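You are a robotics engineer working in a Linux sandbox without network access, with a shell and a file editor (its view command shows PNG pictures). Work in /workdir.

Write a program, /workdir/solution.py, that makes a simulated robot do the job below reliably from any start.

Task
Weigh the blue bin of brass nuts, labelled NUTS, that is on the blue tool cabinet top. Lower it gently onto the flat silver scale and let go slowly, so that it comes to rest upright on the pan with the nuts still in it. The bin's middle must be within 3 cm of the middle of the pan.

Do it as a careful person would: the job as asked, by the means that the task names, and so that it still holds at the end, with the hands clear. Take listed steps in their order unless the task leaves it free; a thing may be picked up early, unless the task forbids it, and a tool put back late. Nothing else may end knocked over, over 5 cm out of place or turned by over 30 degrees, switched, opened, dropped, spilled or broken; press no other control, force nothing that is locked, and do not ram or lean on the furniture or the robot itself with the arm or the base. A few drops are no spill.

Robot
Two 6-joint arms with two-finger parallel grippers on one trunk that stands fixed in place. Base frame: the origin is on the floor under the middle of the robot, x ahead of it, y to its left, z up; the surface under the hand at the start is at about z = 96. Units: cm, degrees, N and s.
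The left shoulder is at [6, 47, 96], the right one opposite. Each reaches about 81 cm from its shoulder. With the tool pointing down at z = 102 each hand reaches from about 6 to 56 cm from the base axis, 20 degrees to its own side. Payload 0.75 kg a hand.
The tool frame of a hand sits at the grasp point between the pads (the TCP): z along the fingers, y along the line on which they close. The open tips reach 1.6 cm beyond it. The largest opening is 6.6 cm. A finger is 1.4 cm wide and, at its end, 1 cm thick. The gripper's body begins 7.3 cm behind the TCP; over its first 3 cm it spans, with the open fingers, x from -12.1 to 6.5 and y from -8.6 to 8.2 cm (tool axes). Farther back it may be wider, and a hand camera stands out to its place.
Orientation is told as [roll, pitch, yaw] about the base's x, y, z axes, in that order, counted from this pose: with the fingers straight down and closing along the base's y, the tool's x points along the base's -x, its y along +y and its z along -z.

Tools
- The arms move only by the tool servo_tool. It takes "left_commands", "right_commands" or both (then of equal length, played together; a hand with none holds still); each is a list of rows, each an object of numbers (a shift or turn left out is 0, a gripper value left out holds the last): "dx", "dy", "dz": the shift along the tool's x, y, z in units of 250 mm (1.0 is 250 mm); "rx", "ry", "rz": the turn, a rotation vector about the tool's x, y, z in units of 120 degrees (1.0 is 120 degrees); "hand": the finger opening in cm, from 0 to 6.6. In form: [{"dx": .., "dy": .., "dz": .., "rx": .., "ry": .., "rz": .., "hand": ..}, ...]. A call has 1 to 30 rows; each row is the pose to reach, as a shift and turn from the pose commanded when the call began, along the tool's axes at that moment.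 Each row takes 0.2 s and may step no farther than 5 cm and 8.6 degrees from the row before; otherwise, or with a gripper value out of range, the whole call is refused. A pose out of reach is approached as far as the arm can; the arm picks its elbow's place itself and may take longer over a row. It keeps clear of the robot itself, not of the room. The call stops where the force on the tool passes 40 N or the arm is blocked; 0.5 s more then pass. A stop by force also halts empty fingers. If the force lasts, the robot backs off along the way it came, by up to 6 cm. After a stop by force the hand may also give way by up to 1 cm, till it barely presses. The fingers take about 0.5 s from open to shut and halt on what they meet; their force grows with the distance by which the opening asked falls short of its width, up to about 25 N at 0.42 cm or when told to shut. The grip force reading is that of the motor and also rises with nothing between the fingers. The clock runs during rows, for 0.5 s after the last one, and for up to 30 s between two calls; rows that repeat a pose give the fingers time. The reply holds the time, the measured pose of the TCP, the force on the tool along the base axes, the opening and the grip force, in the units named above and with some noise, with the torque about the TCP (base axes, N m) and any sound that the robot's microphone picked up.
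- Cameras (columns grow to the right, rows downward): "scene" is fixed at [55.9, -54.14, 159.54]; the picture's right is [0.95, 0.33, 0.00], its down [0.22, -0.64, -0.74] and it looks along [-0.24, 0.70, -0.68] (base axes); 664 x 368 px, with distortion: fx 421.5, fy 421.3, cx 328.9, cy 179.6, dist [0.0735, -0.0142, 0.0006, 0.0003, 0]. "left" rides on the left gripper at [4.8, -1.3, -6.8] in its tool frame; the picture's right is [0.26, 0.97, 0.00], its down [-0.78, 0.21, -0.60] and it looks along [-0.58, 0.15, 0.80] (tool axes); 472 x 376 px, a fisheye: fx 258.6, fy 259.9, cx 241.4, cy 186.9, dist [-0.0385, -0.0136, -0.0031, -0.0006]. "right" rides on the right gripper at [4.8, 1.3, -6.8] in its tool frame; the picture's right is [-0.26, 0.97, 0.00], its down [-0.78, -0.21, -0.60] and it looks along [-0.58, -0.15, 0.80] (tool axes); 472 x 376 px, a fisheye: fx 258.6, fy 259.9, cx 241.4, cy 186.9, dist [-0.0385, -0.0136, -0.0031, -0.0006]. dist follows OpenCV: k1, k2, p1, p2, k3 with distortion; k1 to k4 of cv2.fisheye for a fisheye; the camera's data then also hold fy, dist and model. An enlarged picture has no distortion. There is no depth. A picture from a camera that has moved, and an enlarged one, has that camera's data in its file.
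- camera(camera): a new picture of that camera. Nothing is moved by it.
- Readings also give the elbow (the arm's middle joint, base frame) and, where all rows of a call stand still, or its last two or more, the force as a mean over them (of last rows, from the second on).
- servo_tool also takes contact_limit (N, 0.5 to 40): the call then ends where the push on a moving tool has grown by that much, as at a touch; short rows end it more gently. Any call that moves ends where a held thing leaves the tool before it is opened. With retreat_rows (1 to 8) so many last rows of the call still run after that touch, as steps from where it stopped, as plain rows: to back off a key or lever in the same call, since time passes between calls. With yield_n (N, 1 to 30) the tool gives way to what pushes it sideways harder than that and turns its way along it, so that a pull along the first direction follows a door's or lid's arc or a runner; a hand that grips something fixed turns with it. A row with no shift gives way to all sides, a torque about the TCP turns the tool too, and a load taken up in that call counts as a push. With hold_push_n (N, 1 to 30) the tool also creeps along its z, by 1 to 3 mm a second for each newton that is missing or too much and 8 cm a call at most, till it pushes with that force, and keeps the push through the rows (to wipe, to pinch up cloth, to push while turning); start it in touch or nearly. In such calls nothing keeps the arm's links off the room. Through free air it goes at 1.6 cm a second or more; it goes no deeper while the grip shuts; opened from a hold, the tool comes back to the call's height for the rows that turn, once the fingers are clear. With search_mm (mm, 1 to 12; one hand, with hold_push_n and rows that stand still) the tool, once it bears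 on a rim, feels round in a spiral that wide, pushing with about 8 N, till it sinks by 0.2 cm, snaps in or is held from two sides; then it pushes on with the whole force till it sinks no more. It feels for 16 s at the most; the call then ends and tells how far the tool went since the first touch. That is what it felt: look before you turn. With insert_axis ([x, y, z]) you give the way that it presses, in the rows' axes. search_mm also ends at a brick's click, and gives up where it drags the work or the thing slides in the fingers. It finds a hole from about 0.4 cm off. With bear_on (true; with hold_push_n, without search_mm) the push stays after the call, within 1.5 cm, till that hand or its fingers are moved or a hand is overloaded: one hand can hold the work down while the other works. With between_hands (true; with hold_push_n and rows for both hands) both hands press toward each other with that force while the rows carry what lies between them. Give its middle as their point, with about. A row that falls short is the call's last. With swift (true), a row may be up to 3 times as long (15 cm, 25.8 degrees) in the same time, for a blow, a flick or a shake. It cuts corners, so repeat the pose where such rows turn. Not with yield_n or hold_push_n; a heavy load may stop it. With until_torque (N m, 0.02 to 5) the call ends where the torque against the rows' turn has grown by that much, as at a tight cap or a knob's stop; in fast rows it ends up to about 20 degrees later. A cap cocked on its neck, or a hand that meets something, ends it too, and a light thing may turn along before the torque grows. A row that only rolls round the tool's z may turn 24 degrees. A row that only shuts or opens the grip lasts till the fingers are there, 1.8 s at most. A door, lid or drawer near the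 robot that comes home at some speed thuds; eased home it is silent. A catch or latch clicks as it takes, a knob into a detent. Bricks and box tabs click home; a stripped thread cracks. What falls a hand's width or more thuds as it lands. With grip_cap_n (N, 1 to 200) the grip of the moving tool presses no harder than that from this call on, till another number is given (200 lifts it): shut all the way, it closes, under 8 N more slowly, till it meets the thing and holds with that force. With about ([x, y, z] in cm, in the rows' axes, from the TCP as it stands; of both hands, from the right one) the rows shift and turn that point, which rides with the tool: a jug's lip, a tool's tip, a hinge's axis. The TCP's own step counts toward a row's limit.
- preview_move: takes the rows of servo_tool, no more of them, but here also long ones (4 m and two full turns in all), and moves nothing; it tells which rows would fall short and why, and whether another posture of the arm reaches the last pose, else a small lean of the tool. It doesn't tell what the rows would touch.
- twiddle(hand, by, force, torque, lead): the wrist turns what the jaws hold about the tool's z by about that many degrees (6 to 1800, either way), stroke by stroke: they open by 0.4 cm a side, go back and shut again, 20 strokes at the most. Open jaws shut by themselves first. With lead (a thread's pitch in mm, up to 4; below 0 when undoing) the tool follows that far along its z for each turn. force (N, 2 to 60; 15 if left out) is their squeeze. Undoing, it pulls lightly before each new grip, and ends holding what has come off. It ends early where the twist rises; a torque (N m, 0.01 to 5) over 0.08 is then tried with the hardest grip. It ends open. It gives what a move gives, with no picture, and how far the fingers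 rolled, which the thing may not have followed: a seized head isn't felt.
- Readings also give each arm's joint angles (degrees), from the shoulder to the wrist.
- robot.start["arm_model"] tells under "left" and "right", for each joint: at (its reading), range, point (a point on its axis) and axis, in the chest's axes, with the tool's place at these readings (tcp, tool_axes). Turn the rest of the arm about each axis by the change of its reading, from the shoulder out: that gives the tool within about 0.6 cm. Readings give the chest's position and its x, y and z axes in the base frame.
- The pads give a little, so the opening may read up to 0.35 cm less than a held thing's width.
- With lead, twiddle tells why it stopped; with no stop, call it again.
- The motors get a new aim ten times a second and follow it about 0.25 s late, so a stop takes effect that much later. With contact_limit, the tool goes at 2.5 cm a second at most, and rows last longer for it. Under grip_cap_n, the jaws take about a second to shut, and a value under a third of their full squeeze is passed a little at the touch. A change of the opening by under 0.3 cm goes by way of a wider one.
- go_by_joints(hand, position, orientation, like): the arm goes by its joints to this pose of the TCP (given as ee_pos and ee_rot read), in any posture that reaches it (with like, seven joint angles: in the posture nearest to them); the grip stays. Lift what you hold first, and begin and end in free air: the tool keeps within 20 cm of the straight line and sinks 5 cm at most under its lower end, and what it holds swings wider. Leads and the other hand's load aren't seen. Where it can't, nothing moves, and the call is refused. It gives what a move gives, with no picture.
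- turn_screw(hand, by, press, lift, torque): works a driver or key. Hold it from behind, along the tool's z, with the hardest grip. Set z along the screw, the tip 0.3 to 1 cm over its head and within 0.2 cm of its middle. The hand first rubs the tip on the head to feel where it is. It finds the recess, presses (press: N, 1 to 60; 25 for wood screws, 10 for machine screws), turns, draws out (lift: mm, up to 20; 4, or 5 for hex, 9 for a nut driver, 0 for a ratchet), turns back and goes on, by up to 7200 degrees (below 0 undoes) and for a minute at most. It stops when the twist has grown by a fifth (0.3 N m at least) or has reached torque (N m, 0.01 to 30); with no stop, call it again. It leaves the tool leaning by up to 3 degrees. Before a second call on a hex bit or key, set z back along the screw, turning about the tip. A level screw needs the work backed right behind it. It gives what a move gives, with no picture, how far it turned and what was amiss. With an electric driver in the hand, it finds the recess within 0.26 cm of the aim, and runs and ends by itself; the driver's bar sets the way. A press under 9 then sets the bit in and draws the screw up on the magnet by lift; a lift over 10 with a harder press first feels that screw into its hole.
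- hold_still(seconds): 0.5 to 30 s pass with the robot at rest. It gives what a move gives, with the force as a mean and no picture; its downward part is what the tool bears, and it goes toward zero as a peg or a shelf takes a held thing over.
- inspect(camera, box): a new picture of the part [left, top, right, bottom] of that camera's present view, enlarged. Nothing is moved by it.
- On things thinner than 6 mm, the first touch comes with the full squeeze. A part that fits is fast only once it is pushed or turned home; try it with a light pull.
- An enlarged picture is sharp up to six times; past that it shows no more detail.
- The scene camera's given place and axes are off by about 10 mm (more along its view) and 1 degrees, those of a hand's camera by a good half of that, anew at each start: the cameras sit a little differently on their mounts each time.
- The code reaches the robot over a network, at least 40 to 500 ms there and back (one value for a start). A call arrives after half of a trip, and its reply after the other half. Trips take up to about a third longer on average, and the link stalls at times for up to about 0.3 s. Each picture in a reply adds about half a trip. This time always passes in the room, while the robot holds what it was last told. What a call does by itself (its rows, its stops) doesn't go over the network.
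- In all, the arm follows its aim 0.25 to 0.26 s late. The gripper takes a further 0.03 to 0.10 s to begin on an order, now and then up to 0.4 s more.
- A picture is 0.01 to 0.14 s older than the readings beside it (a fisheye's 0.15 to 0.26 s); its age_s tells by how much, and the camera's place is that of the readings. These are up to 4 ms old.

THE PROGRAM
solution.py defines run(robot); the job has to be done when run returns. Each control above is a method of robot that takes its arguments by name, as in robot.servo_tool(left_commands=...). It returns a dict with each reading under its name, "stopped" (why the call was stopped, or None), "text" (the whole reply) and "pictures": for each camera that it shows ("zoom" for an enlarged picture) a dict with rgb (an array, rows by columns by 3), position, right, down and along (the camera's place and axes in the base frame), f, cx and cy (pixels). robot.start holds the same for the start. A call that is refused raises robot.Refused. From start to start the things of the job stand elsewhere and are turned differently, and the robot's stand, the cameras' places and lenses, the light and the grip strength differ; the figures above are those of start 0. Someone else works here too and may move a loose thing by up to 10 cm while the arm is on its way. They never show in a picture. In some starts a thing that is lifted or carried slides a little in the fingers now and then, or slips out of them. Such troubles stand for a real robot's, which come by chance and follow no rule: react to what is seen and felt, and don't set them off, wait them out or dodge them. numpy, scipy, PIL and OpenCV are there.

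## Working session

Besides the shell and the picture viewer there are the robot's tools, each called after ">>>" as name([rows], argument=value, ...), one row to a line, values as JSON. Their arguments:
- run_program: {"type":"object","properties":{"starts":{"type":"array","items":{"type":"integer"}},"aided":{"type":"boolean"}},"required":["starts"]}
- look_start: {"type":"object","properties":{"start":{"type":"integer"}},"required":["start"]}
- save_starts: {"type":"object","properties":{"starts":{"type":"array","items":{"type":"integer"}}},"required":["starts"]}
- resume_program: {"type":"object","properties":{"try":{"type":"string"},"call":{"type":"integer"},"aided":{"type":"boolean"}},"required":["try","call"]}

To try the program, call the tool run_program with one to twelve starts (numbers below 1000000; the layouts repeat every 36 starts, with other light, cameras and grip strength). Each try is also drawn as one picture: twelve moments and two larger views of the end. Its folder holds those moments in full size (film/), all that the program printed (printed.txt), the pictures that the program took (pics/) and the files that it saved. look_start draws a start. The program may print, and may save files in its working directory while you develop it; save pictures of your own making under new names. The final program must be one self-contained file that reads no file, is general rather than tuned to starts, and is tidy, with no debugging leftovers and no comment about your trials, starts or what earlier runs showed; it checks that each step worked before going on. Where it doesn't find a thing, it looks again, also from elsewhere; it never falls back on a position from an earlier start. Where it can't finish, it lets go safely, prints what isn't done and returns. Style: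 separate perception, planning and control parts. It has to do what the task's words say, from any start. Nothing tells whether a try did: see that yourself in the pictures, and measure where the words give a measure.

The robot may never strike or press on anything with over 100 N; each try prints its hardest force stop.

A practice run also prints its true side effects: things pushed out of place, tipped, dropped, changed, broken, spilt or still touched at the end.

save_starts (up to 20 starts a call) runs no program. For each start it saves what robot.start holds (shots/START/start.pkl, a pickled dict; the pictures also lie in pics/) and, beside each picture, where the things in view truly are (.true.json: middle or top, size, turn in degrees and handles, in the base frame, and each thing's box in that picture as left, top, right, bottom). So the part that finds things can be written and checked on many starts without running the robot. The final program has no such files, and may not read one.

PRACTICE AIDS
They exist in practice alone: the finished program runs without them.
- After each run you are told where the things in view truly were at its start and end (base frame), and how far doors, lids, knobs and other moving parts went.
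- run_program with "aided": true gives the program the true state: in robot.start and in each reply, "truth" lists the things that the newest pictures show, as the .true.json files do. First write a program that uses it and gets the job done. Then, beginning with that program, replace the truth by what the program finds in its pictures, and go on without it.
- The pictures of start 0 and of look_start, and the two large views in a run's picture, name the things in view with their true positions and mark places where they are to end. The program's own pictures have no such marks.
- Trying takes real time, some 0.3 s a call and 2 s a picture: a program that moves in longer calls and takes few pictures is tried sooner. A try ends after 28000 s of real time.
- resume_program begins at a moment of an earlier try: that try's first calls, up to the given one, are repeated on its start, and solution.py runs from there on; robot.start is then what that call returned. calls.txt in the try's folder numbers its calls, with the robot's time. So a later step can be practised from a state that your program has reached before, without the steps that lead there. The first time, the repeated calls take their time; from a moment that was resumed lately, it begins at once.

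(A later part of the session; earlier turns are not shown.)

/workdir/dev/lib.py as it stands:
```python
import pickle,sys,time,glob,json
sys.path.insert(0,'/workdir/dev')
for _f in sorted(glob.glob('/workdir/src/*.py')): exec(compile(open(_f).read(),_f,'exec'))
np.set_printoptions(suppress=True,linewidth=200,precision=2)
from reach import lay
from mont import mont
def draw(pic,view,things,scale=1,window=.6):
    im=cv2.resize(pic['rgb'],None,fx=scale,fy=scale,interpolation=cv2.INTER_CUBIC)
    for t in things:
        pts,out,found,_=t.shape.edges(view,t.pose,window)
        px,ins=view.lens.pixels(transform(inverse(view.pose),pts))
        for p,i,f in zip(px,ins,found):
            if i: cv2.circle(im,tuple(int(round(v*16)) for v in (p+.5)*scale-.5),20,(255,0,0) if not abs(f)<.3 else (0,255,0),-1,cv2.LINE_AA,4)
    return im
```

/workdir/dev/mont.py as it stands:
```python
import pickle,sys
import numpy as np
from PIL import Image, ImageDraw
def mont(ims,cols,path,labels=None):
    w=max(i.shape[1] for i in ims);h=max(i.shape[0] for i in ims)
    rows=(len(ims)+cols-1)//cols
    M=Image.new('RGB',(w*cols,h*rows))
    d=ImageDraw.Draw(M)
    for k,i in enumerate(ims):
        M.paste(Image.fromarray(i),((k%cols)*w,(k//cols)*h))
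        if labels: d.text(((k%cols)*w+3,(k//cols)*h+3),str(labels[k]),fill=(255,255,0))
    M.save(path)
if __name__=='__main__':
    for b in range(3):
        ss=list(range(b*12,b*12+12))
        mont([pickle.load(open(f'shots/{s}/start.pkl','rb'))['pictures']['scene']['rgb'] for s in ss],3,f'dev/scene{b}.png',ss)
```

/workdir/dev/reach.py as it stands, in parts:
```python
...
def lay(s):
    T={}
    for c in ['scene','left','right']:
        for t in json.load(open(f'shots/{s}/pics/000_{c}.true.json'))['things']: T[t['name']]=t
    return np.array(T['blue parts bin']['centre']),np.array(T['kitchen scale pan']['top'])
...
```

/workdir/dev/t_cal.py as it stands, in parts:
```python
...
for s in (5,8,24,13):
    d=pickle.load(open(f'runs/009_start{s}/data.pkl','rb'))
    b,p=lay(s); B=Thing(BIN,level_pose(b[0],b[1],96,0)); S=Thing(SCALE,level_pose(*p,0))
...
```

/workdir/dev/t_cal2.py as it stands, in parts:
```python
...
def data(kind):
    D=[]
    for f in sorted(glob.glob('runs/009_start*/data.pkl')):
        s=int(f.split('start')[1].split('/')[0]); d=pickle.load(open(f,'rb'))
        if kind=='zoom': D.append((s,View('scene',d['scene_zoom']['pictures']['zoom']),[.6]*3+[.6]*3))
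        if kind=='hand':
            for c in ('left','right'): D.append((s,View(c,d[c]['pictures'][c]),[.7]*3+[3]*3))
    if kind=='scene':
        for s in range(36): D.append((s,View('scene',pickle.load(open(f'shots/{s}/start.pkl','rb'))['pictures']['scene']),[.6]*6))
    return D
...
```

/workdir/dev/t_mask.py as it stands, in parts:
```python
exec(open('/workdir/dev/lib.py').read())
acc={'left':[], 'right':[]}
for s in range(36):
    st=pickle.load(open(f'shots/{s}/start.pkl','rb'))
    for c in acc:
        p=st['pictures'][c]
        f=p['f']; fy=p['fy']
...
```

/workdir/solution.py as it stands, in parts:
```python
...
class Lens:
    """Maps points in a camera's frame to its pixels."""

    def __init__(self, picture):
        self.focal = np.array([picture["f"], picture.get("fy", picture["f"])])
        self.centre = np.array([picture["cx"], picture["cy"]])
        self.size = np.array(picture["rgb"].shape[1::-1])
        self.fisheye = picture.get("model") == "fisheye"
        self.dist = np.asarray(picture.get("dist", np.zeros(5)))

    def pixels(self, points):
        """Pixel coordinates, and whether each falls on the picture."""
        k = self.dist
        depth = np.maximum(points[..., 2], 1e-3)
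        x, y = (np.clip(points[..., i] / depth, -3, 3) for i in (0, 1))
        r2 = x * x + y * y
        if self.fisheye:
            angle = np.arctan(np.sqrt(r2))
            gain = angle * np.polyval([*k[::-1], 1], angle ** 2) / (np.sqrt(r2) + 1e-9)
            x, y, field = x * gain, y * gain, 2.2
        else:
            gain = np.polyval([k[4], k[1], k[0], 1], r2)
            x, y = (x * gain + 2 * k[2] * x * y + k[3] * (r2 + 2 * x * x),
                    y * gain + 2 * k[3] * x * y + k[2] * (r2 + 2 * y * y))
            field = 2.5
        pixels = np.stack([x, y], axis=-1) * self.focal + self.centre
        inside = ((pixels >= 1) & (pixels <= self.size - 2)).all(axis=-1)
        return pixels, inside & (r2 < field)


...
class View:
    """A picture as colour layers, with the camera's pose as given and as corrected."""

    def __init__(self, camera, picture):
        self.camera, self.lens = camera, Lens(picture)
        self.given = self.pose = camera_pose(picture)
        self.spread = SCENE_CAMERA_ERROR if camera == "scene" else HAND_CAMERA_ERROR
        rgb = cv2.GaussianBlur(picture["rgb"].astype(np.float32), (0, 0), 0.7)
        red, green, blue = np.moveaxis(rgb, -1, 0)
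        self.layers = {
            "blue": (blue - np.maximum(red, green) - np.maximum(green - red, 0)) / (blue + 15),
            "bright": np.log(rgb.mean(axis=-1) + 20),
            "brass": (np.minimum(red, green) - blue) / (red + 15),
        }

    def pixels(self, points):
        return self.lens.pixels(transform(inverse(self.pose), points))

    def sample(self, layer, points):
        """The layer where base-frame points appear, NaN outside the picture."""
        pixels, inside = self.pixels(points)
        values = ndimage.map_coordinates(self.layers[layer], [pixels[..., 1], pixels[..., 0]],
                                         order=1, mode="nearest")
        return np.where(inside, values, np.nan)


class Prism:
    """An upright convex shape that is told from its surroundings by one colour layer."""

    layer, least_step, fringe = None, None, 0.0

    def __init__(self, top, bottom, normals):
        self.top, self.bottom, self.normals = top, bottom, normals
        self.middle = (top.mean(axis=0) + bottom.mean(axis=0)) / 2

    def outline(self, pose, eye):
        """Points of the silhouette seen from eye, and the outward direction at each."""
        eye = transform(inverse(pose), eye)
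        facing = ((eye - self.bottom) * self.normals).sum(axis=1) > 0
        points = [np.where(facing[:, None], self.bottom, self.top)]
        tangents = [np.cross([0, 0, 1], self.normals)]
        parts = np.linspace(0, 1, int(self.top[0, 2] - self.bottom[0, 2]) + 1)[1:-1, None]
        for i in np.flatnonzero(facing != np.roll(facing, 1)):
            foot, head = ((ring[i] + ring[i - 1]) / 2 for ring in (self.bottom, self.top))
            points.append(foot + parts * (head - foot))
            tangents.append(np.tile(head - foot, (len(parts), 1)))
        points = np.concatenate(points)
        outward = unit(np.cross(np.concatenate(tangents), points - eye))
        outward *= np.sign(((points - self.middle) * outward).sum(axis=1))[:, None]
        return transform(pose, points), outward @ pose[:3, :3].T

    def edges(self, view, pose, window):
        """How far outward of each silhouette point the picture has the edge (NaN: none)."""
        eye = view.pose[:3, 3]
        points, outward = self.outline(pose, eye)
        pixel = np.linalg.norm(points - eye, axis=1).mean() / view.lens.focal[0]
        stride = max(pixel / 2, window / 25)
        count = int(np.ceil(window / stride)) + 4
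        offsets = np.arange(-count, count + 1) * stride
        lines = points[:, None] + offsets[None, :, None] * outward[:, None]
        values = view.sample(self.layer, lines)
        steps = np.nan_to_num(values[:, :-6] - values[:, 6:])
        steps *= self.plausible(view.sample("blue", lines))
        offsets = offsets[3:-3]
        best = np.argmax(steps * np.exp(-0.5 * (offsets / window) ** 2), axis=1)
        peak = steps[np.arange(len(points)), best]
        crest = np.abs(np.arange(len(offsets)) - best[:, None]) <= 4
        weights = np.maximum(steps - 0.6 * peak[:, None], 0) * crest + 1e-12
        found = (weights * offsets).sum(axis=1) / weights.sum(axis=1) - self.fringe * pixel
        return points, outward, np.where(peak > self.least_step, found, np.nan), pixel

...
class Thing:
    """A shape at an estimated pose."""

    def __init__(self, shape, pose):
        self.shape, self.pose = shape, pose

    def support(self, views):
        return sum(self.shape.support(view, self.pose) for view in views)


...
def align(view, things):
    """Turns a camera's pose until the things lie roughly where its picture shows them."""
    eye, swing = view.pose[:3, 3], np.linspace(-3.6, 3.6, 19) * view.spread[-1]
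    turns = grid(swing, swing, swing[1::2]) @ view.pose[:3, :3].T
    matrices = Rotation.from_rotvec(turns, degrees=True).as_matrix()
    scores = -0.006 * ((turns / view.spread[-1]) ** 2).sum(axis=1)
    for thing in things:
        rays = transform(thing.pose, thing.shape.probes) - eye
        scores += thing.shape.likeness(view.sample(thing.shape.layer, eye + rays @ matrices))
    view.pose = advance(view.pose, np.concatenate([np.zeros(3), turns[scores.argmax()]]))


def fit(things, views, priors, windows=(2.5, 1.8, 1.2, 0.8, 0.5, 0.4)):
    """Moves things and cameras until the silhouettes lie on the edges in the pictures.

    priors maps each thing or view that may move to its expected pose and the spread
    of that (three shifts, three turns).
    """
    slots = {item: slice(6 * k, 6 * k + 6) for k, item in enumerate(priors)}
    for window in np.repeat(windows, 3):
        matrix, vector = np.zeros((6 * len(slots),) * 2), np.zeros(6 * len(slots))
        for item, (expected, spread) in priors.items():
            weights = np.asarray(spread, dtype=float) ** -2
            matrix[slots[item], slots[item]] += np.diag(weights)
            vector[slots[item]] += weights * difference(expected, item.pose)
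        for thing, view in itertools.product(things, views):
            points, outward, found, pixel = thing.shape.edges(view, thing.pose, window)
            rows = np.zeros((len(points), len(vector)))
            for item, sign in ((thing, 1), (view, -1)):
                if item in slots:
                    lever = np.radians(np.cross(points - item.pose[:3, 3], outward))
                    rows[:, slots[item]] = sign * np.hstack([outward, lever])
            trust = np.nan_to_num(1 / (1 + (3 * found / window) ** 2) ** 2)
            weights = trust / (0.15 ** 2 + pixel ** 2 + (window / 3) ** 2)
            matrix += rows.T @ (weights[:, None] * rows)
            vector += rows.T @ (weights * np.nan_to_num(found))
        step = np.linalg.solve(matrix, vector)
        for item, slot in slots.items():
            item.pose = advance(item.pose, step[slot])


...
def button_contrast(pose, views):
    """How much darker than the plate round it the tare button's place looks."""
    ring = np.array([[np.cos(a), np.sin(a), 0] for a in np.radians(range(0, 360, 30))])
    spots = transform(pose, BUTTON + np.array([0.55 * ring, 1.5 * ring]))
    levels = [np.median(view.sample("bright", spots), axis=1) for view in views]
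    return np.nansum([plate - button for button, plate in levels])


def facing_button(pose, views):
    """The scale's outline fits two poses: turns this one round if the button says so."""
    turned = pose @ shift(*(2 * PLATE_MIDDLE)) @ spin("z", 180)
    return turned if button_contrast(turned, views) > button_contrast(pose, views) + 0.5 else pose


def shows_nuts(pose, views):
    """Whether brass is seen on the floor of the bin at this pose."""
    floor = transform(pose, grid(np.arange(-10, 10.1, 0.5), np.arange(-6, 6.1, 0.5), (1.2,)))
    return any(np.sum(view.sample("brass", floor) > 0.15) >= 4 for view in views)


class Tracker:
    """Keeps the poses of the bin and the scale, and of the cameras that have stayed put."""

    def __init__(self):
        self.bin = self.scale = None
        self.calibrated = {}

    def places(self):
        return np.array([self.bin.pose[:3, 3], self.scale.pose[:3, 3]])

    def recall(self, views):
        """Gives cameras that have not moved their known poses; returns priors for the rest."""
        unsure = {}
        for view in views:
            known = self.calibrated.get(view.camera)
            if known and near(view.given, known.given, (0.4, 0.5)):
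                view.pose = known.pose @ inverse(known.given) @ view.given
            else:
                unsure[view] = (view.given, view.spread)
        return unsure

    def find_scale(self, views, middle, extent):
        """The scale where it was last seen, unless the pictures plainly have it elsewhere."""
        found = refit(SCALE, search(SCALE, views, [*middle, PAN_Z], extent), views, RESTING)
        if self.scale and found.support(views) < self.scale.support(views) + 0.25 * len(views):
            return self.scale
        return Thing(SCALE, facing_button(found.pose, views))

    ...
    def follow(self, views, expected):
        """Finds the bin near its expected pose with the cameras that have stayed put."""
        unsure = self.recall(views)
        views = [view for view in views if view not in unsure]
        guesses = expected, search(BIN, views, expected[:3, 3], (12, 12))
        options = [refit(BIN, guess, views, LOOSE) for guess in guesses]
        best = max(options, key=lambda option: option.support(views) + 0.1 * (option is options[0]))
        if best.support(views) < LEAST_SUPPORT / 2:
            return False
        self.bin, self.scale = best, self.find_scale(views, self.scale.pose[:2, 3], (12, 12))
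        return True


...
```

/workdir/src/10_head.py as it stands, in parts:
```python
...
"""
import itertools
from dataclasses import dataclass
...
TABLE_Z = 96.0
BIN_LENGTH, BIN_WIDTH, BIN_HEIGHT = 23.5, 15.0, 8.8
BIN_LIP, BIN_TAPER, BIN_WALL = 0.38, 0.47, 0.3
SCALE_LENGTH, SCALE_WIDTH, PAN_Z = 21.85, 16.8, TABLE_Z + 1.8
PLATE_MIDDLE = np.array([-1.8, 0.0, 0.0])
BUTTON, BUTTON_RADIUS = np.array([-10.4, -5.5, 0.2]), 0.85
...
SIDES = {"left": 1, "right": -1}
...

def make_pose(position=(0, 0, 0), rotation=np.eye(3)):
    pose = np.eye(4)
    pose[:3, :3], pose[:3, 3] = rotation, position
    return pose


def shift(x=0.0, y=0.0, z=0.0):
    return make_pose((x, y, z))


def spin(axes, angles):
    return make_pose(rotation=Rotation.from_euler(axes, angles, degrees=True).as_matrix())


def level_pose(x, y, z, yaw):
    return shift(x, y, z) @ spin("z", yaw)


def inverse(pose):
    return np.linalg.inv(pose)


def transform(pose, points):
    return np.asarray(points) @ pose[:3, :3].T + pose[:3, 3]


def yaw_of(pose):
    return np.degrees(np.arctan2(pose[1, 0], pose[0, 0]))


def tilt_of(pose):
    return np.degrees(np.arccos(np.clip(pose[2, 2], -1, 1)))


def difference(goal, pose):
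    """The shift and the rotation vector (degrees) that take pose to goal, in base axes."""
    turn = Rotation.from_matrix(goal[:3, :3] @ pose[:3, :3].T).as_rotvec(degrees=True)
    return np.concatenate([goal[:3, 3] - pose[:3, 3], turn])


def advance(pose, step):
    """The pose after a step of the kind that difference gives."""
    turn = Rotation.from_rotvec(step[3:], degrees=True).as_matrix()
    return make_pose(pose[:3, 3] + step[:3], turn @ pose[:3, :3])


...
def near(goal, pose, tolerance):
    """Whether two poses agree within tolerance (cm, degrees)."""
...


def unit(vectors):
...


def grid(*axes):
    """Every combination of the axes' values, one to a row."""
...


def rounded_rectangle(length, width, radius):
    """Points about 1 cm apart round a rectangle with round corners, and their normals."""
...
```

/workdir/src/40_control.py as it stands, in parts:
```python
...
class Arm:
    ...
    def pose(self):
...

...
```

View /workdir/dev/m.png

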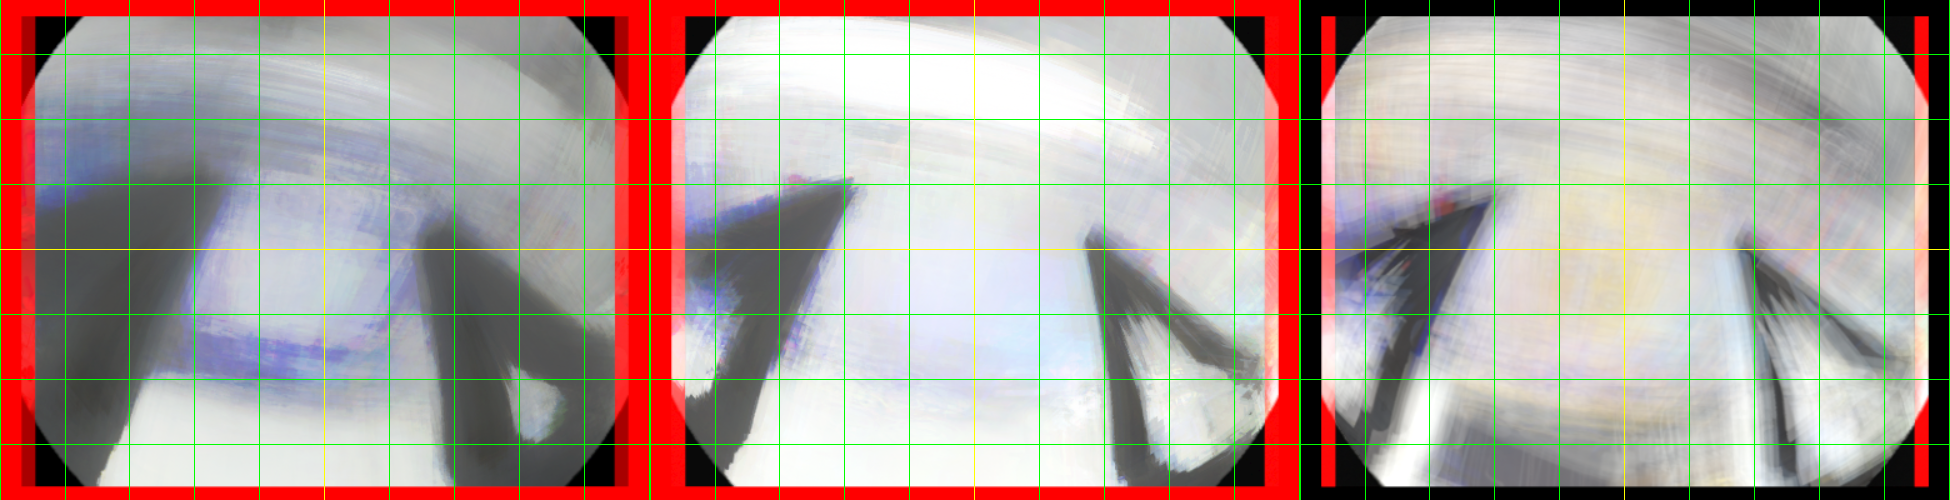

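```bash
cd /workdir; mkdir -p old; cp -r src old/src_v1; python3 - <<'E'
import pickle
st=pickle.load(open('shots/0/start.pkl','rb'))
for s in ('left','right'):
    m=st['arm_model'][s]
    print({k:(v if k!='joints' else [(j['at'],j['range']) for j in v]) for k,v in m.items()} if isinstance(m,dict) else m)
E
cat > src/20_perception.py <<'E'


# -------------------------------------------------------------- perception

# How far a pose may be from the one expected: three shifts and three turns.
RESTING = (5, 5, 0.02, 0.05, 0.05, 10)
LOOSE = (3, 3, 2, 6, 6, 10)
SCENE_CAMERA_ERROR = (0.7, 0.7, 0.7, 0.7, 0.7, 0.7)
HAND_CAMERA_ERROR = (0.6, 0.6, 0.6, 2.5, 2.5, 2.5)
# The open fingers in the left hand's picture, in focal lengths from its centre.
FINGERS = (((-0.25, -0.3), (-1.1, -0.15), (-1.1, 0.8), (-0.62, 0.8)),
           ((0.24, -0.08), (0.36, -0.15), (1.1, 0.38), (1.1, 0.8), (0.33, 0.8)))
WORK_AREA_MIDDLE, WORK_AREA_EXTENT = (48.0, 0.0), (21, 81)
NEARBY = (12, 12)


class Lens:
    """Maps points in a camera's frame to its pixels."""

    def __init__(self, camera, picture):
        self.focal = np.array([picture["f"], picture.get("fy", picture["f"])])
        self.centre = np.array([picture["cx"], picture["cy"]])
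        self.size = np.array(picture["rgb"].shape[1::-1])
        self.fisheye = picture.get("model") == "fisheye"
        self.dist = np.asarray(picture.get("dist", np.zeros(5)))
        free = np.pad(np.ones(self.size[::-1] - 2, np.uint8), 1)
        if camera in SIDES:
            free &= cv2.circle(0 * free, self.centre.astype(int), int(self.focal[0]), 1, -1)
            for finger in FINGERS:
                corners = self.centre + self.focal * [SIDES[camera], 1] * finger
                cv2.fillConvexPoly(free, corners.astype(np.int32), 0)
        self.margins = cv2.distanceTransform(free, cv2.DIST_L2, 3) / self.focal[0]

    def pixels(self, points):
        k = self.dist
        depth = np.maximum(points[..., 2], 1e-3)
        x, y = (np.clip(points[..., i] / depth, -2.5, 2.5) for i in (0, 1))
        r2 = x * x + y * y
        if self.fisheye:
            angle = np.arctan(np.sqrt(r2))
            gain = angle * np.polyval([*k[::-1], 1], angle ** 2) / (np.sqrt(r2) + 1e-9)
            x, y = x * gain, y * gain
        else:
            gain = np.polyval([k[4], k[1], k[0], 1], np.minimum(r2, 2))
            x, y = (x * gain + 2 * k[2] * x * y + k[3] * (r2 + 2 * x * x),
                    y * gain + 2 * k[3] * x * y + k[2] * (r2 + 2 * y * y))
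        return np.stack([x, y], axis=-1) * self.focal + self.centre

    def margin(self, pixels):
        """How far (radians) pixels lie from the picture's edge and from the camera's fingers."""
        index = np.clip(np.rint(pixels), 0, self.size - 1).astype(int)
        return self.margins[index[..., 1], index[..., 0]]


def camera_pose(picture):
    axes = np.array([picture["right"], picture["down"], picture["along"]]).T
    return make_pose(picture["position"], Rotation.from_matrix(axes).as_matrix())


class View:
    """A picture as colour layers, with the camera's pose as given and as corrected."""

    def __init__(self, camera, picture):
        self.camera, self.lens = camera, Lens(camera, picture)
        self.given = self.pose = camera_pose(picture)
        self.spread = HAND_CAMERA_ERROR if camera in SIDES else SCENE_CAMERA_ERROR
        rgb = cv2.GaussianBlur(picture["rgb"].astype(np.float32), (0, 0), 0.7)
        red, green, blue = np.moveaxis(rgb, -1, 0)
        self.layers = {
            "blue": (blue - np.maximum(red, green) - np.maximum(green - red, 0)) / (blue + 15),
            "bright": np.log(rgb.mean(axis=-1) + 20),
            "brass": (np.minimum(red, green) - blue) / (red + 15),
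        }

    def pixels(self, points):
        return self.lens.pixels(transform(inverse(self.pose), points))

    def sample(self, layer, points):
        """The layer where base-frame points appear, NaN where the picture cannot show them."""
        pixels = self.pixels(points)
        values = ndimage.map_coordinates(self.layers[layer], [pixels[..., 1], pixels[..., 0]],
                                         order=1, mode="nearest")
        return np.where(self.lens.margin(pixels) > 0, values, np.nan)


class Prism:
    """An upright convex shape that is told from its surroundings by one colour layer."""

    layer, least_step, fringe = None, None, 0.0

    def __init__(self, top, bottom, normals):
        self.top, self.bottom, self.normals = top, bottom, normals
        self.middle = (top.mean(axis=0) + bottom.mean(axis=0)) / 2

    def outline(self, pose, eye):
        """Points of the silhouette seen from eye, and the outward direction at each."""
        eye = transform(inverse(pose), eye)
        facing = ((eye - self.bottom) * self.normals).sum(axis=1) > 0
        points = [np.where(facing[:, None], self.bottom, self.top)]
        tangents = [np.cross([0, 0, 1], self.normals)]
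        parts = np.linspace(0, 1, int(self.top[0, 2] - self.bottom[0, 2]) + 1)[1:-1, None]
        for i in np.flatnonzero(facing != np.roll(facing, 1)):
            foot, head = ((ring[i] + ring[i - 1]) / 2 for ring in (self.bottom, self.top))
            points.append(foot + parts * (head - foot))
            tangents.append(np.tile(head - foot, (len(parts), 1)))
        points = np.concatenate(points)
        outward = unit(np.cross(np.concatenate(tangents), points - eye))
        outward *= np.sign(((points - self.middle) * outward).sum(axis=1))[:, None]
        return transform(pose, points), outward @ pose[:3, :3].T

    def edges(self, view, pose, window):
        """How far outward of each silhouette point the picture has the edge (NaN: none)."""
        eye = view.pose[:3, 3]
        points, outward = self.outline(pose, eye)
        pixel = np.linalg.norm(points - eye, axis=1).mean() / view.lens.focal[0]
        stride = max(pixel / 2, window / 25)
        count = int(np.ceil(window / stride)) + 4
        offsets = np.arange(-count, count + 1) * stride
        lines = points[:, None] + offsets[None, :, None] * outward[:, None]
        values = view.sample(self.layer, lines)
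        steps = np.nan_to_num(values[:, :-6] - values[:, 6:])
        steps *= self.plausible(view.sample("blue", lines))
        offsets = offsets[3:-3]
        best = np.argmax(steps * np.exp(-0.5 * (offsets / window) ** 2), axis=1)
        peak = steps[np.arange(len(points)), best]
        crest = np.abs(np.arange(len(offsets)) - best[:, None]) <= 4
        weights = np.maximum(steps - 0.6 * peak[:, None], 0) * crest + 1e-12
        found = (weights * offsets).sum(axis=1) / weights.sum(axis=1) - self.fringe * pixel
        return points, outward, np.where(peak > self.least_step, found, np.nan), pixel


class BinShape(Prism):
    layer, least_step, fringe, least_support = "blue", 0.13, 0.6, 0.5

    def __init__(self):
        body, normals = rounded_rectangle(BIN_LENGTH, BIN_WIDTH, 1.0)
        rim = body + normals * [0, BIN_LIP, 0] + [0, 0, BIN_HEIGHT]
        super().__init__(rim, body - BIN_TAPER * normals + [0, 0, 0.25], normals)
        self.probes = grid(np.linspace(-10.8, 10.8, 4), np.linspace(-6.5, 6.5, 3), (0.8, 8.2))

    def plausible(self, blue):
        return (blue[:, :-6] > 0.25) & (blue[:, 6:] < 0.45)

    def likeness(self, values):
        return np.nan_to_num(np.clip((values - 0.35) / 0.2, -0.5, 0.5)).mean(axis=-1)


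class ScaleShape(Prism):
    layer, least_step, least_support = "bright", 0.1, 0.4

    def __init__(self):
        plate, normals = rounded_rectangle(SCALE_LENGTH, SCALE_WIDTH, 2.0)
        plate += PLATE_MIDDLE
        super().__init__(plate, plate - [0, 0, 0.4], normals)
        self.probes = np.concatenate([(plate + side * normals)[::4] for side in (-1.3, 1.3)])

    def plausible(self, blue):
        return (blue[:, :-6] < 0.3) & (blue[:, 6:] < 0.3)

    def likeness(self, values):
        inner, outer = np.split(values, 2, axis=-1)
        return np.nan_to_num(np.clip((inner - outer) / 0.3, -0.5, 1)).mean(axis=-1)


BIN, SCALE = BinShape(), ScaleShape()


class Thing:
    """A shape at an estimated pose."""

    def __init__(self, shape, pose):
        self.shape, self.pose = shape, pose

    def support(self, views):
        """The share of the silhouette that the pictures show where the pose puts it."""
        return np.mean([np.mean(np.abs(self.shape.edges(view, self.pose, 0.6)[2]) < 0.3)
                        for view in views])

    def confirmed(self, views):
        return self.support(views) >= self.shape.least_support


def search(shape, views, middle, extent, cell=0.5):
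    """The two level poses, turned well apart, near middle that look most like the shape."""
    heights, level = np.unique(shape.probes[:, 2], return_inverse=True)
    border = int(np.linalg.norm(shape.probes[:, :2], axis=1).max() / cell) + 1
    counts = [int(half / cell) for half in extent]
    axes = [np.arange(-count - border, count + border + 1) * cell for count in counts]
    lattice = (middle + grid(*axes, heights)).reshape(*map(len, axes), -1, 3)
    maps = [view.sample(shape.layer, lattice) for view in views]
    places = border + grid(*(np.arange(0, 2 * count + 1, 3) for count in counts))
    options = []
    for yaw in range(-90, 90, 6):
        offsets = np.rint(transform(spin("z", yaw), shape.probes)[:, :2] / cell).astype(int)
        i, j = np.moveaxis(places[:, None] + offsets, -1, 0)
        scores = sum(shape.likeness(values[i, j, level]) for values in maps)
        options.append((scores.max(), yaw, *lattice[(*places[scores.argmax()], 0)][:2]))
    best = max(options)
    rival = max(option for option in options if 40 < abs(option[1] - best[1]) < 140)
    return [level_pose(x, y, middle[2], yaw) for _, yaw, x, y in (best, rival)]


def align(view, things):
    """Turns a camera's pose until the things lie roughly where its picture shows them."""
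    eye, swing = view.pose[:3, 3], np.linspace(-3.6, 3.6, 19) * view.spread[-1]
    turns = grid(swing, swing, swing[1::2]) @ view.pose[:3, :3].T
    matrices = Rotation.from_rotvec(turns, degrees=True).as_matrix()
    scores = -0.006 * ((turns / view.spread[-1]) ** 2).sum(axis=1)
    for thing in things:
        rays = transform(thing.pose, thing.shape.probes) - eye
        scores += thing.shape.likeness(view.sample(thing.shape.layer, eye + rays @ matrices))
    view.pose = advance(view.pose, np.concatenate([np.zeros(3), turns[scores.argmax()]]))


def fit(things, views, priors, windows=(2.5, 1.8, 1.2, 0.8, 0.5, 0.4)):
    """Moves things and cameras until the silhouettes lie on the edges in the pictures.

    priors maps each thing or view that may move to its expected pose and the spread of that.
    """
    slots = {item: slice(6 * k, 6 * k + 6) for k, item in enumerate(priors)}
    for window in np.repeat(windows, 3):
        matrix, vector = np.zeros((6 * len(slots),) * 2), np.zeros(6 * len(slots))
        for item, (expected, spread) in priors.items():
            weights = np.asarray(spread, dtype=float) ** -2
            matrix[slots[item], slots[item]] += np.diag(weights)
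            vector[slots[item]] += weights * difference(expected, item.pose)
        for thing, view in itertools.product(things, views):
            points, outward, found, pixel = thing.shape.edges(view, thing.pose, window)
            rows = np.zeros((len(points), len(vector)))
            for item, sign in ((thing, 1), (view, -1)):
                if item in slots:
                    lever = np.radians(np.cross(points - item.pose[:3, 3], outward))
                    rows[:, slots[item]] = sign * np.hstack([outward, lever])
            trust = np.nan_to_num(1 / (1 + (3 * found / window) ** 2) ** 2)
            weights = trust / (0.15 ** 2 + pixel ** 2 + (window / 3) ** 2)
            matrix += rows.T @ (weights[:, None] * rows)
            vector += rows.T @ (weights * np.nan_to_num(found))
        step = np.linalg.solve(matrix, vector)
        for item, slot in slots.items():
            item.pose = advance(item.pose, step[slot])


def refit(shape, guess, views, spread):
    thing = Thing(shape, guess)
    fit([thing], views, {thing: (guess, spread)})
    return thing


def settled(pose):
    """The bin's pose set flat on the cabinet top or on the pan; None unless it nearly is so."""
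    for height in (TABLE_Z, PAN_Z):
        if abs(pose[2, 3] - height) < 0.6 and tilt_of(pose) < 3.0:
            return level_pose(*pose[:2, 3], height, yaw_of(pose))
    return None


def button_contrast(pose, views):
    """How much darker than the plate round it the tare button's place looks."""
    ring = np.array([[np.cos(a), np.sin(a), 0] for a in np.radians(range(0, 360, 30))])
    spots = transform(pose, BUTTON + np.array([0.55 * ring, 1.5 * ring]))
    levels = [np.median(view.sample("bright", spots), axis=1) for view in views]
    return np.nansum([plate - button for button, plate in levels])


def facing_button(pose, views):
    """The scale's outline fits two poses: turns this one round if the button says so."""
    turned = pose @ shift(*(2 * PLATE_MIDDLE)) @ spin("z", 180)
    return turned if button_contrast(turned, views) > button_contrast(pose, views) + 0.5 else pose


def shows_nuts(pose, views):
    """Whether brass is seen on the floor of the bin at this pose."""
    floor = transform(pose, grid(np.arange(-10, 10.1, 0.5), np.arange(-6, 6.1, 0.5), (1.2,)))
    return any(np.sum(view.sample("brass", floor) > 0.15) >= 4 for view in views)


class Tracker:
    """Keeps the poses of the bin and the scale, and of the cameras that have stayed put."""

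    def __init__(self):
        self.bin = self.scale = None
        self.calibrated = {}

    def places(self):
        return np.array([self.bin.pose[:3, 3], self.scale.pose[:3, 3]])

    def recall(self, views):
        """Gives cameras that have not moved their known poses; returns priors for the rest."""
        unsure = {}
        for view in views:
            known = self.calibrated.get(view.camera)
            if known and near(view.given, known.given, (0.4, 0.5)):
                view.pose = known.pose @ inverse(known.given) @ view.given
            else:
                view.pose = view.given
                unsure[view] = (view.given, view.spread)
        return unsure

    def find_scale(self, views, middle, extent):
        """The scale where it was last seen, unless the pictures plainly have it elsewhere."""
        guesses = search(SCALE, views, [*middle, PAN_Z], extent)
        found = max((refit(SCALE, guess, views, RESTING) for guess in guesses),
                    key=lambda option: option.support(views))
        if self.scale and found.support(views) < self.scale.support(views) + 0.25:
            return self.scale
        return Thing(SCALE, facing_button(found.pose, views))

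    def explain(self, views, guess):
        """The bin and the scale, fitted together with the cameras from a guess at the bin."""
        things = [Thing(BIN, guess)]
        priors = {things[0]: (guess, LOOSE if self.scale else RESTING)}
        unsure = self.recall(views)
        for view in unsure:
            align(view, things)
        fit(things, views, priors | unsure)
        things.append(self.find_scale(views, WORK_AREA_MIDDLE, WORK_AREA_EXTENT))
        if things[1] is not self.scale:
            priors[things[1]] = (things[1].pose, RESTING)
        if (flat := settled(things[0].pose)) is not None:
            priors[things[0]] = (flat, RESTING)
        for view in unsure:
            align(view, things)
        fit(things, views, priors | unsure)
        return things

    def survey(self, views):
        """Looks for both things in the whole work area; returns whether both are confirmed."""
        self.recall(views)
        guesses = search(BIN, views, [*WORK_AREA_MIDDLE, TABLE_Z], WORK_AREA_EXTENT)
        options = []
        for guess in [self.bin.pose, *guesses] if self.bin else guesses:
            copies = [copy.copy(view) for view in views]
            things = self.explain(copies, guess)
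            options.append((sum(thing.support(copies) for thing in things), things, copies))
        _, things, views = max(options, key=lambda option: option[0])
        sure = all(thing is self.scale or thing.confirmed(views) for thing in things)
        self.bin, self.scale = things
        self.calibrated = {view.camera: view for view in views}
        return sure

    def follow(self, views, expected):
        """Finds the bin near its expected pose with the cameras that have stayed put."""
        unsure = self.recall(views)
        views = [view for view in views if view not in unsure]
        kept, found = (refit(BIN, guess, views, LOOSE)
                       for guess in (expected, search(BIN, views, expected[:3, 3], NEARBY)[0]))
        best = found if found.support(views) > kept.support(views) + 0.05 else kept
        if best.support(views) < BIN.least_support / 2:
            return False
        self.bin, self.scale = best, self.find_scale(views, self.scale.pose[:2, 3], NEARBY)
        return True
E
sed -i 's/^import itertools/import copy\nimport itertools/' src/10_head.py
python3 - <<'E'
s=open('/workdir/dev/lib.py').read()
s=s.replace("px,ins=view.lens.pixels(transform(inverse(view.pose),pts))","px=view.pixels(pts); ins=view.lens.margin(px)>0")
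open('/workdir/dev/lib.py','w').write(s)
E
cat > dev/t_surv.py <<'E'
exec(open('/workdir/dev/lib.py').read())
def rep(s,T,ok,t):
    B,S,views=T.bin,T.scale,list(T.calibrated.values())
    b,pan=lay(s)
    rel=transform(inverse(S.pose),B.pose[:3,3])[:2]-(b-pan)[:2]
    print(s,ok,(B.pose[:2,3]-b[:2]).round(1),round(yaw_of(B.pose),1),(S.pose[:2,3]-pan[:2]).round(1),round(yaw_of(S.pose),1),'rel',rel.round(2),'sup',np.array([B.support([v]) for v in views]),np.array([S.support([v]) for v in views]),'t %.1f'%(time.time()-t),flush=True)
if 'a' in sys.argv[1]:
  for s in (5,8,9,13,24,32):
    d=pickle.load(open(f'runs/009_start{s}/data.pkl','rb')); t=time.time()
    views=[View('scene',d['scene_zoom']['pictures']['zoom'])]+[View(c,d[c]['pictures'][c]) for c in SIDES]
    T=Tracker(); rep(s,T,T.survey(views),t)
  for s,k in ((0,1),(9,1),(9,2),(13,1)):
    r=pickle.load(open(f'runs/010_start{s}/rec.pkl','rb'))[k]; t=time.time()
    T=Tracker(); rep(s,T,T.survey([View(*p) for p in r['pics']]),t)
if 'b' in sys.argv[1]:
  for s in range(36):
    st=pickle.load(open(f'shots/{s}/start.pkl','rb')); t=time.time()
    views=[View(c,st['pictures'][c]) for c in ('scene','left','right')]
    T=Tracker(); rep(s,T,T.survey(views),t)
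E
export OMP_NUM_THREADS=1; python3 dev/t_surv.py a > /tmp/a.txt 2>&1 & python3 dev/t_surv.py b > /tmp/b.txt 2>&1; wait; cat /tmp/a.txt; echo; cat /tmp/b.txt
```

```text
{'at': [60.08, 19.02, 0.0, 46.93, -0.01, 114.82, 59.99], 'range': [[-175.0, 175.0], [-104.0, 70.0], [0.0, 0.0], [2.0, 178.0], [-175.0, 175.0], [-105.0, 126.0], [-175.0, 175.0]], 'point': [[6.0, 47.0, -4.81], [6.0, 47.0, 0.0], [6.0, 47.0, 0.0], [13.69, 33.65, 26.42], [22.8, 17.82, 34.57], [27.35, 9.91, 38.65], [27.28, 10.03, 28.18]], 'axis': [[0.0, 0.0, -1.0], [0.8667, 0.4989, 0.0], [0.0, 0.0, 0.0], [0.8667, 0.4989, 0.0], [-0.4555, 0.7914, -0.4076], [0.8666, 0.4989, 0.0002], [0.0065, -0.0116, 0.9999]], 'slides': [False, False, False, False, False, False, False], 'tcp': [27.23, 10.14, 18.68], 'tool_axes': [[-1.0, 0.0006, 0.0057], [0.0007, 0.9999, 0.0116], [-0.0057, 0.0116, -0.9999]]}
{'at': [59.82, 15.17, 0.0, 52.66, 0.23, 112.81, 59.78], 'range': [[-175.0, 175.0], [-104.0, 70.0], [0.0, 0.0], [2.0, 178.0], [-175.0, 175.0], [-105.0, 126.0], [-175.0, 175.0]], 'point': [[6.0, -47.0, -4.81], [6.0, -47.0, 0.0], [6.0, -47.0, 0.0], [12.84, -35.25, 27.4], [22.15, -19.23, 34.94], [26.8, -11.23, 38.72], [26.71, -11.31, 28.24]], 'axis': [[0.0, 0.0, 1.0], [-0.8644, 0.5027, 0.0], [0.0, 0.0, 0.0], [-0.8644, 0.5027, 0.0], [0.4656, 0.8005, 0.3773], [-0.8652, 0.5014, 0.0038], [-0.0089, -0.0078, -0.9999]], 'slides': [False, False, False, False, False, False, False], 'tcp': [26.63, -11.39, 18.74], 'tool_axes': [[-1.0, -0.0015, 0.0081], [-0.0015, 1.0, -0.0078], [-0.0081, -0.0078, -0.9999]]}
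5 True [ 0.7 -0.3] -0.3 [ 0.6 -0.2] -0.2 rel [ 0.08 -0.11] sup [1.   1.   0.74] [0.73 0.84 0.78] t 4.7
8 True [-0.3  0. ] 0.0 [-0.4  0. ] 0.0 rel [0.14 0.01] sup [1.   0.88 0.82] [1.   0.59 1.  ] t 4.8
9 True [-0.1  1.1] -0.2 [-0.4  1.2] -0.0 rel [ 0.31 -0.16] sup [1.   0.99 0.7 ] [0.58 0.85 0.97] t 4.8
13 True [0.1 0. ] -0.6 [-0.2  0.2] -0.3 rel [ 0.16 -0.19] sup [1.   0.69 0.48] [0.86 0.97 0.89] t 4.7
24 True [-0.3  0.4] -0.4 [-0.5  0.2] -0.3 rel [0.09 0.17] sup [0.97 0.54 0.85] [1.   0.59 1.  ] t 4.5
32 True [ 0.6 -0. ] -0.2 [ 0.5 -0.1] -0.0 rel [0.08 0.05] sup [0.61 0.94 0.77] [0.97 0.66 0.99] t 4.9
0 False [3.  3.3] -88.7 [-0.5 -1.2] 0.4 rel [3.81 4.48] sup [0.35 0.32 0.42] [0.51 0.93 1.  ] t 4.9
9 True [-0.2  0.9] 0.1 [0.1 0.5] 89.5 rel [ 34.71 -37.15] sup [0.98 0.67 1.  ] [0.53 0.47 0.53] t 4.7
9 True [0.1 0.8] 0.2 [ 0.8 -3.6] -90.2 rel [-42.15 -34.94] sup [1.   0.66 1.  ] [0.42 0.46 0.45] t 5.0
13 True [0. 0.] -0.5 [-0.2  0.2] -0.4 rel [ 0.06 -0.19] sup [0.61 0.38 1.  ] [0.73 1.   0.84] t 5.0

0 True [-0.5 -0.5] 0.3 [-0.3 -0.7] 0.4 rel [0.   0.22] sup [0.97 0.77 0.17] [1.   0.41 0.92] t 5.2
1 True [0.5 0.1] -0.0 [0.2 0.1] 0.1 rel [0.3  0.01] sup [0.78 0.76 0.  ] [1.   0.46 0.26] t 4.7
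2 True [ 0.8 -0.9] -0.2 [ 0.7 -0.7] 0.2 rel [ 0.23 -0.19] sup [0.74 0.87 0.2 ] [0.74 0.26 0.82] t 4.9
3 False [0.3 0.3] -0.2 [0.1 0.7] 0.1 rel [ 0.22 -0.45] sup [0.78 0.46 0.  ] [1.   0.32 0.  ] t 4.6
4 False [ 1.1 -1.7] -0.7 [ 0.5 -0.6] -0.8 rel [ 0.28 -1.12] sup [0.46 0.   0.1 ] [0.69 0.   0.82] t 4.5
5 False [ 0.5 -0.6] -1.1 [ 0.5 -0.4] -0.0 rel [ 0.07 -0.22] sup [0.85 0.   0.22] [0.96 0.   0.91] t 4.6
6 False [ 0.2 -0.8] -0.2 [-0.1 -0.6] -0.2 rel [ 0.2  -0.22] sup [0.95 0.   0.2 ] [0.97 0.   0.92] t 4.6
7 False [ 0.  -0.4] -0.1 [-0.3 -0. ] -0.1 rel [ 0.28 -0.33] sup [0.95 0.   0.14] [0.93 0.   0.72] t 4.7
8 False [ 0.3 -0.3] -0.1 [ 0.3 -0.3] -0.2 rel [-0.02 -0.  ] sup [0.93 0.   0.22] [1.   0.   0.76] t 4.5
9 False [-0.9 -5.2] -17.5 [0.1 1.5] 1.1 rel [-0.47 -6.68] sup [0.26 0.06 0.04] [0.95 0.   0.77] t 4.5
10 True [0.2 0.8] 0.5 [0.2 0.7] 0.3 rel [0.15 0.18] sup [0.86 0.65 0.23] [1.   0.15 0.74] t 4.9
11 False [-0.4  0.9] 1.5 [0.5 0.8] 1.8 rel [0.31 0.06] sup [0.95 0.   0.  ] [1.  0.  0.2] t 4.8
12 False [ 0.2 -0.1] 0.1 [ 0.6 -0.1] 1.1 rel [0.18 0.01] sup [0.88 0.   0.22] [0.93 0.   0.88] t 4.7
13 False [0.7 0. ] -0.1 [0.4 0.2] -0.7 rel [-0.12 -0.17] sup [0.96 0.   0.  ] [0.95 0.   1.  ] t 4.6
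14 True [ 0.8 -0.1] -0.2 [ 0.8 -0.1] 0.1 rel [0.12 0.01] sup [0.92 0.91 0.  ] [1.   0.36 0.22] t 4.7
15 False [ 0.4 -0.6] -0.5 [ 0.1 -0.2] -0.3 rel [ 0.13 -0.43] sup [0.63 0.82 0.  ] [0.96 0.23 0.19] t 4.9
16 False [-0.9  0. ] -0.5 [-1.3  0.3] -0.3 rel [ 0.24 -0.31] sup [0.99 0.   0.  ] [0.97 0.   0.69] t 4.7
17 True [-0.1  0.6] -0.3 [-0.2  0.8] 0.3 rel [ 0.2 -0.2] sup [0.8  0.77 0.  ] [1.   0.26 0.15] t 4.9
18 False [-0.   0.2] 0.6 [ 0.2 -0.1] 1.0 rel [0.33 0.23] sup [0.99 0.17 0.24] [1.   0.   0.86] t 5.1
19 True [ 0.3 -0.5] 0.1 [ 0.3 -0.6] 0.1 rel [0.03 0.1 ] sup [0.99 0.84 0.22] [1.   0.26 0.76] t 5.0
20 False [0.6 0.5] 0.4 [0.8 0.5] 0.6 rel [ 0.14 -0.01] sup [0.92 0.   0.12] [0.93 0.   0.88] t 4.6
21 True [-0.7  0.4] 0.2 [-0.7  0.1] 0.1 rel [0.07 0.25] sup [1.   0.68 0.14] [0.81 0.2  0.69] t 4.9
22 True [ 0.  -0.1] 0.4 [ 0.2 -0.2] 0.8 rel [0.14 0.05] sup [0.99 0.7  0.12] [0.95 0.28 0.62] t 5.0
23 False [-0.2  0.4] -0.5 [-0.2  0.5] 0.2 rel [ 0.02 -0.04] sup [0.83 0.   0.  ] [0.97 0.   0.  ] t 4.1
24 True [-0.1 -0.1] -0.5 [-0.4 -0.2] -0.7 rel [0.06 0.09] sup [0.92 0.68 0.  ] [1.   0.28 0.69] t 4.8
25 True [-0.8  1.1] 0.2 [-0.6  1. ] 0.1 rel [-0.14  0.12] sup [0.98 0.74 0.02] [1.   0.26 0.51] t 4.9
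26 True [ 0.6 -0.2] -0.1 [ 0.4 -0.3] -0.3 rel [0.15 0.17] sup [0.97 0.   0.71] [1.   0.   0.31] t 4.0
27 True [-0.7  0.5] -0.2 [-0.8  0.3] 0.2 rel [0.09 0.15] sup [0.89 0.73 0.  ] [0.97 0.46 0.  ] t 4.5
28 False [ 0.4 -1. ] -0.9 [ 0.1 -0.9] -0.5 rel [ 0.08 -0.1 ] sup [0.94 0.13 0.15] [1.   0.   0.92] t 4.4
29 False [1.3 0.5] -0.0 [1.1 0.2] -0.1 rel [0.14 0.3 ] sup [0.98 0.   0.  ] [0.99 0.   0.09] t 4.3
30 True [ 0.  -0.4] -0.5 [-0.1 -0.4] -0.3 rel [ 0.08 -0.02] sup [1.   0.81 0.12] [0.7  0.38 0.64] t 5.3
31 False [-0.2  1.5] -0.6 [-0.2  1.3] 0.0 rel [0.02 0.2 ] sup [0.91 0.   0.13] [1.  0.  0.8] t 4.5
32 False [ 0.6 -0.6] 0.4 [ 0.5 -0.5] -0.2 rel [ 0.02 -0.04] sup [0.59 0.68 0.19] [0.97 0.38 0.74] t 4.6
33 True [0.2 0.2] 0.1 [0.2 0.1] 0.1 rel [0.06 0.17] sup [0.96 0.79 0.22] [1.   0.18 0.85] t 4.9
34 False [-1.1  0.8] 0.4 [-1.1  0.8] 0.2 rel [0.06 0.03] sup [0.77 0.   0.16] [0.91 0.   0.54] t 4.5
35 False [ 0.4 -0.4] -0.5 [ 0.2 -0.5] -0.7 rel [0.01 0.16] sup [0.81 0.86 0.  ] [0.73 0.24 0.12] t 4.9
```

```bash
cd /workdir; cat > dev/t_dbg.py <<'E'
exec(open('/workdir/dev/lib.py').read())
f=lambda p:(p[:3,3].round(1),round(yaw_of(p),1))
ims=[]
for s,k in ((0,1),(9,1)):
    r=pickle.load(open(f'runs/010_start{s}/rec.pkl','rb'))[k]
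    views=[View(*p) for p in r['pics']]; T=Tracker(); print(s,lay(s))
    for g in search(BIN,views,[*WORK_AREA_MIDDLE,TABLE_Z],WORK_AREA_EXTENT):
        cs=[copy.copy(v) for v in views]; th=T.explain(cs,g)
        print(' guess',f(g),'->',[(f(t.pose),round(t.support(cs),2)) for t in th],[difference(v.pose,v.given).round(1) for v in cs])
        for sg in search(SCALE,cs,[*WORK_AREA_MIDDLE,PAN_Z],WORK_AREA_EXTENT):
            t=refit(SCALE,sg,cs,RESTING); print('    scale',f(sg),f(t.pose),t.support(cs))
    for v in views: print(v.camera,[f(g) for g in search(BIN,[v],[*WORK_AREA_MIDDLE,TABLE_Z],WORK_AREA_EXTENT)],[f(g) for g in search(SCALE,[v],[*WORK_AREA_MIDDLE,PAN_Z],WORK_AREA_EXTENT)])
    b,pan=lay(s)
    for (c,p),v in zip(r['pics'],views):
        ims.append(draw(p,v,[Thing(BIN,level_pose(*b[:2],96,0)),Thing(SCALE,level_pose(*pan[:2],97.8,0))],1.4 if c!='scene' else 1)[:520,:664])
mont(ims,3,'dev/m.png',['']*6)
E
python3 dev/t_dbg.py
```

```text
0 (array([ 39. ,  18.5, 100.4]), array([ 41.8, -14.4,  97.8]))
 guess (array([34.5, 21. , 96. ]), np.float64(-42.0)) -> [((array([36.5, 18.2, 96. ]), np.float64(-31.6)), np.float64(0.13)), ((array([ 41.2, -15.1,  97.8]), np.float64(0.5)), np.float64(0.83))] [array([-0.2, -0.1, -0. , -1.7, -0.1, -2. ]), array([ 0.1,  0.5,  0. , -1.5, -0.7, -3.1]), array([ 0.2, -0.5, -0. , -0.6, -0.5,  0.2])]
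    scale (array([ 40.5, -15. ,  97.8]), np.float64(0.0)) (array([ 41.2, -15.1,  97.8]), np.float64(0.5)) 0.8288288288288288
    scale (array([ 42. , -15. ,  97.8]), np.float64(84.0)) (array([ 41.9, -15.8,  97.8]), np.float64(90.5)) 0.4594594594594595
 guess (array([37.5, 24. , 96. ]), np.float64(-84.0)) -> [((array([42. , 21.8, 96. ]), np.float64(-88.7)), np.float64(0.36)), ((array([ 41.3, -15.6,  97.8]), np.float64(0.4)), np.float64(0.82))] [array([-0.1,  0.4, -0.1, -2.4,  0.5, -1.7]), array([-0.3,  0.2, -0. , -1.4, -0.8, -4.2]), array([ 0.5, -0.8,  0. , -0.8, -0.5,  0.5])]
    scale (array([ 42. , -15. ,  97.8]), np.float64(0.0)) (array([ 41.3, -15.6,  97.8]), np.float64(0.4)) 0.8153153153153153
    scale (array([ 42. , -19.5,  97.8]), np.float64(-90.0)) (array([ 42. , -19.9,  97.8]), np.float64(-89.8)) 0.43693693693693697
left [(array([39. , 19.5, 96. ]), np.float64(0.0)), (array([40.5, 19.5, 96. ]), np.float64(42.0))] [(array([ 55.5, -81. ,  97.8]), np.float64(0.0)), (array([48. , 13.5, 97.8]), np.float64(-84.0))]
right [(array([34.5, 21. , 96. ]), np.float64(18.0)), (array([37.5, 25.5, 96. ]), np.float64(-78.0))] [(array([ 40.5, -13.5,  97.8]), np.float64(0.0)), (array([ 39. , -12. ,  97.8]), np.float64(-84.0))]
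scene [(array([37.5, 21. , 96. ]), np.float64(0.0)), (array([37.5, 19.5, 96. ]), np.float64(60.0))] [(array([ 40.5, -13.5,  97.8]), np.float64(0.0)), (array([ 42. , -13.5,  97.8]), np.float64(84.0))]
9 (array([ 43.6,   4.9, 100.4]), array([ 41.8, -31.1,  97.8]))
 guess (array([45. ,  4.5, 96. ]), np.float64(-6.0)) -> [((array([43.4,  5.8, 96. ]), np.float64(0.1)), np.float64(0.88)), ((array([ 41.9, -30.6,  97.8]), np.float64(89.5)), np.float64(0.51))] [array([ 0.2, -0.1, -0.5, -2.2,  0.3,  5.7]), array([-0.2,  0.2, -0.3,  2.1,  2. ,  2. ]), array([ 0. , -0.1,  0.1, -0.6, -0.2, -0.4])]
    scale (array([ 40.5, -28.5,  97.8]), np.float64(0.0)) (array([ 41.2, -29.9,  97.8]), np.float64(-0.6)) 0.6576576576576577
    scale (array([ 42. , -34.5,  97.8]), np.float64(-90.0)) (array([ 41.9, -34.2,  97.8]), np.float64(-90.5)) 0.509009009009009
 guess (array([45. ,  4.5, 96. ]), np.float64(42.0)) -> [((array([45.9,  4.3, 96. ]), np.float64(32.4)), np.float64(0.15)), ((array([ 42.3, -34.6,  97.8]), np.float64(-91.7)), np.float64(0.5))] [array([-0.1, -0.2, -0.1, -1.2, -1.1,  5.1]), array([ 0.1,  0.3, -0.2,  2. ,  1.6,  0.6]), array([ 0.1, -0.1,  0.4, -0.5, -0.4, -0.4])]
    scale (array([ 42. , -30. ,  97.8]), np.float64(-6.0)) (array([ 41.7, -30.3,  97.8]), np.float64(-1.8)) 0.5765765765765766
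    scale (array([ 42. , -31.5,  97.8]), np.float64(84.0)) (array([ 42.4, -31. ,  97.8]), np.float64(88.2)) 0.5045045045045046
left [(array([45. ,  4.5, 96. ]), np.float64(-6.0)), (array([45. , -1.5, 96. ]), np.float64(-48.0))] [(array([45. ,  4.5, 97.8]), np.float64(84.0)), (array([39. , 25.5, 97.8]), np.float64(-12.0))]
right [(array([46.5,  4.5, 96. ]), np.float64(0.0)), (array([48. ,  4.5, 96. ]), np.float64(42.0))] [(array([ 43.5, -31.5,  97.8]), np.float64(-6.0)), (array([ 45. , -33. ,  97.8]), np.float64(84.0))]
scene [(array([43.5,  7.5, 96. ]), np.float64(0.0)), (array([45. ,  7.5, 96. ]), np.float64(42.0))] [(array([ 42. , -31.5,  97.8]), np.float64(-90.0)), (array([ 40.5, -25.5,  97.8]), np.float64(0.0))]
```

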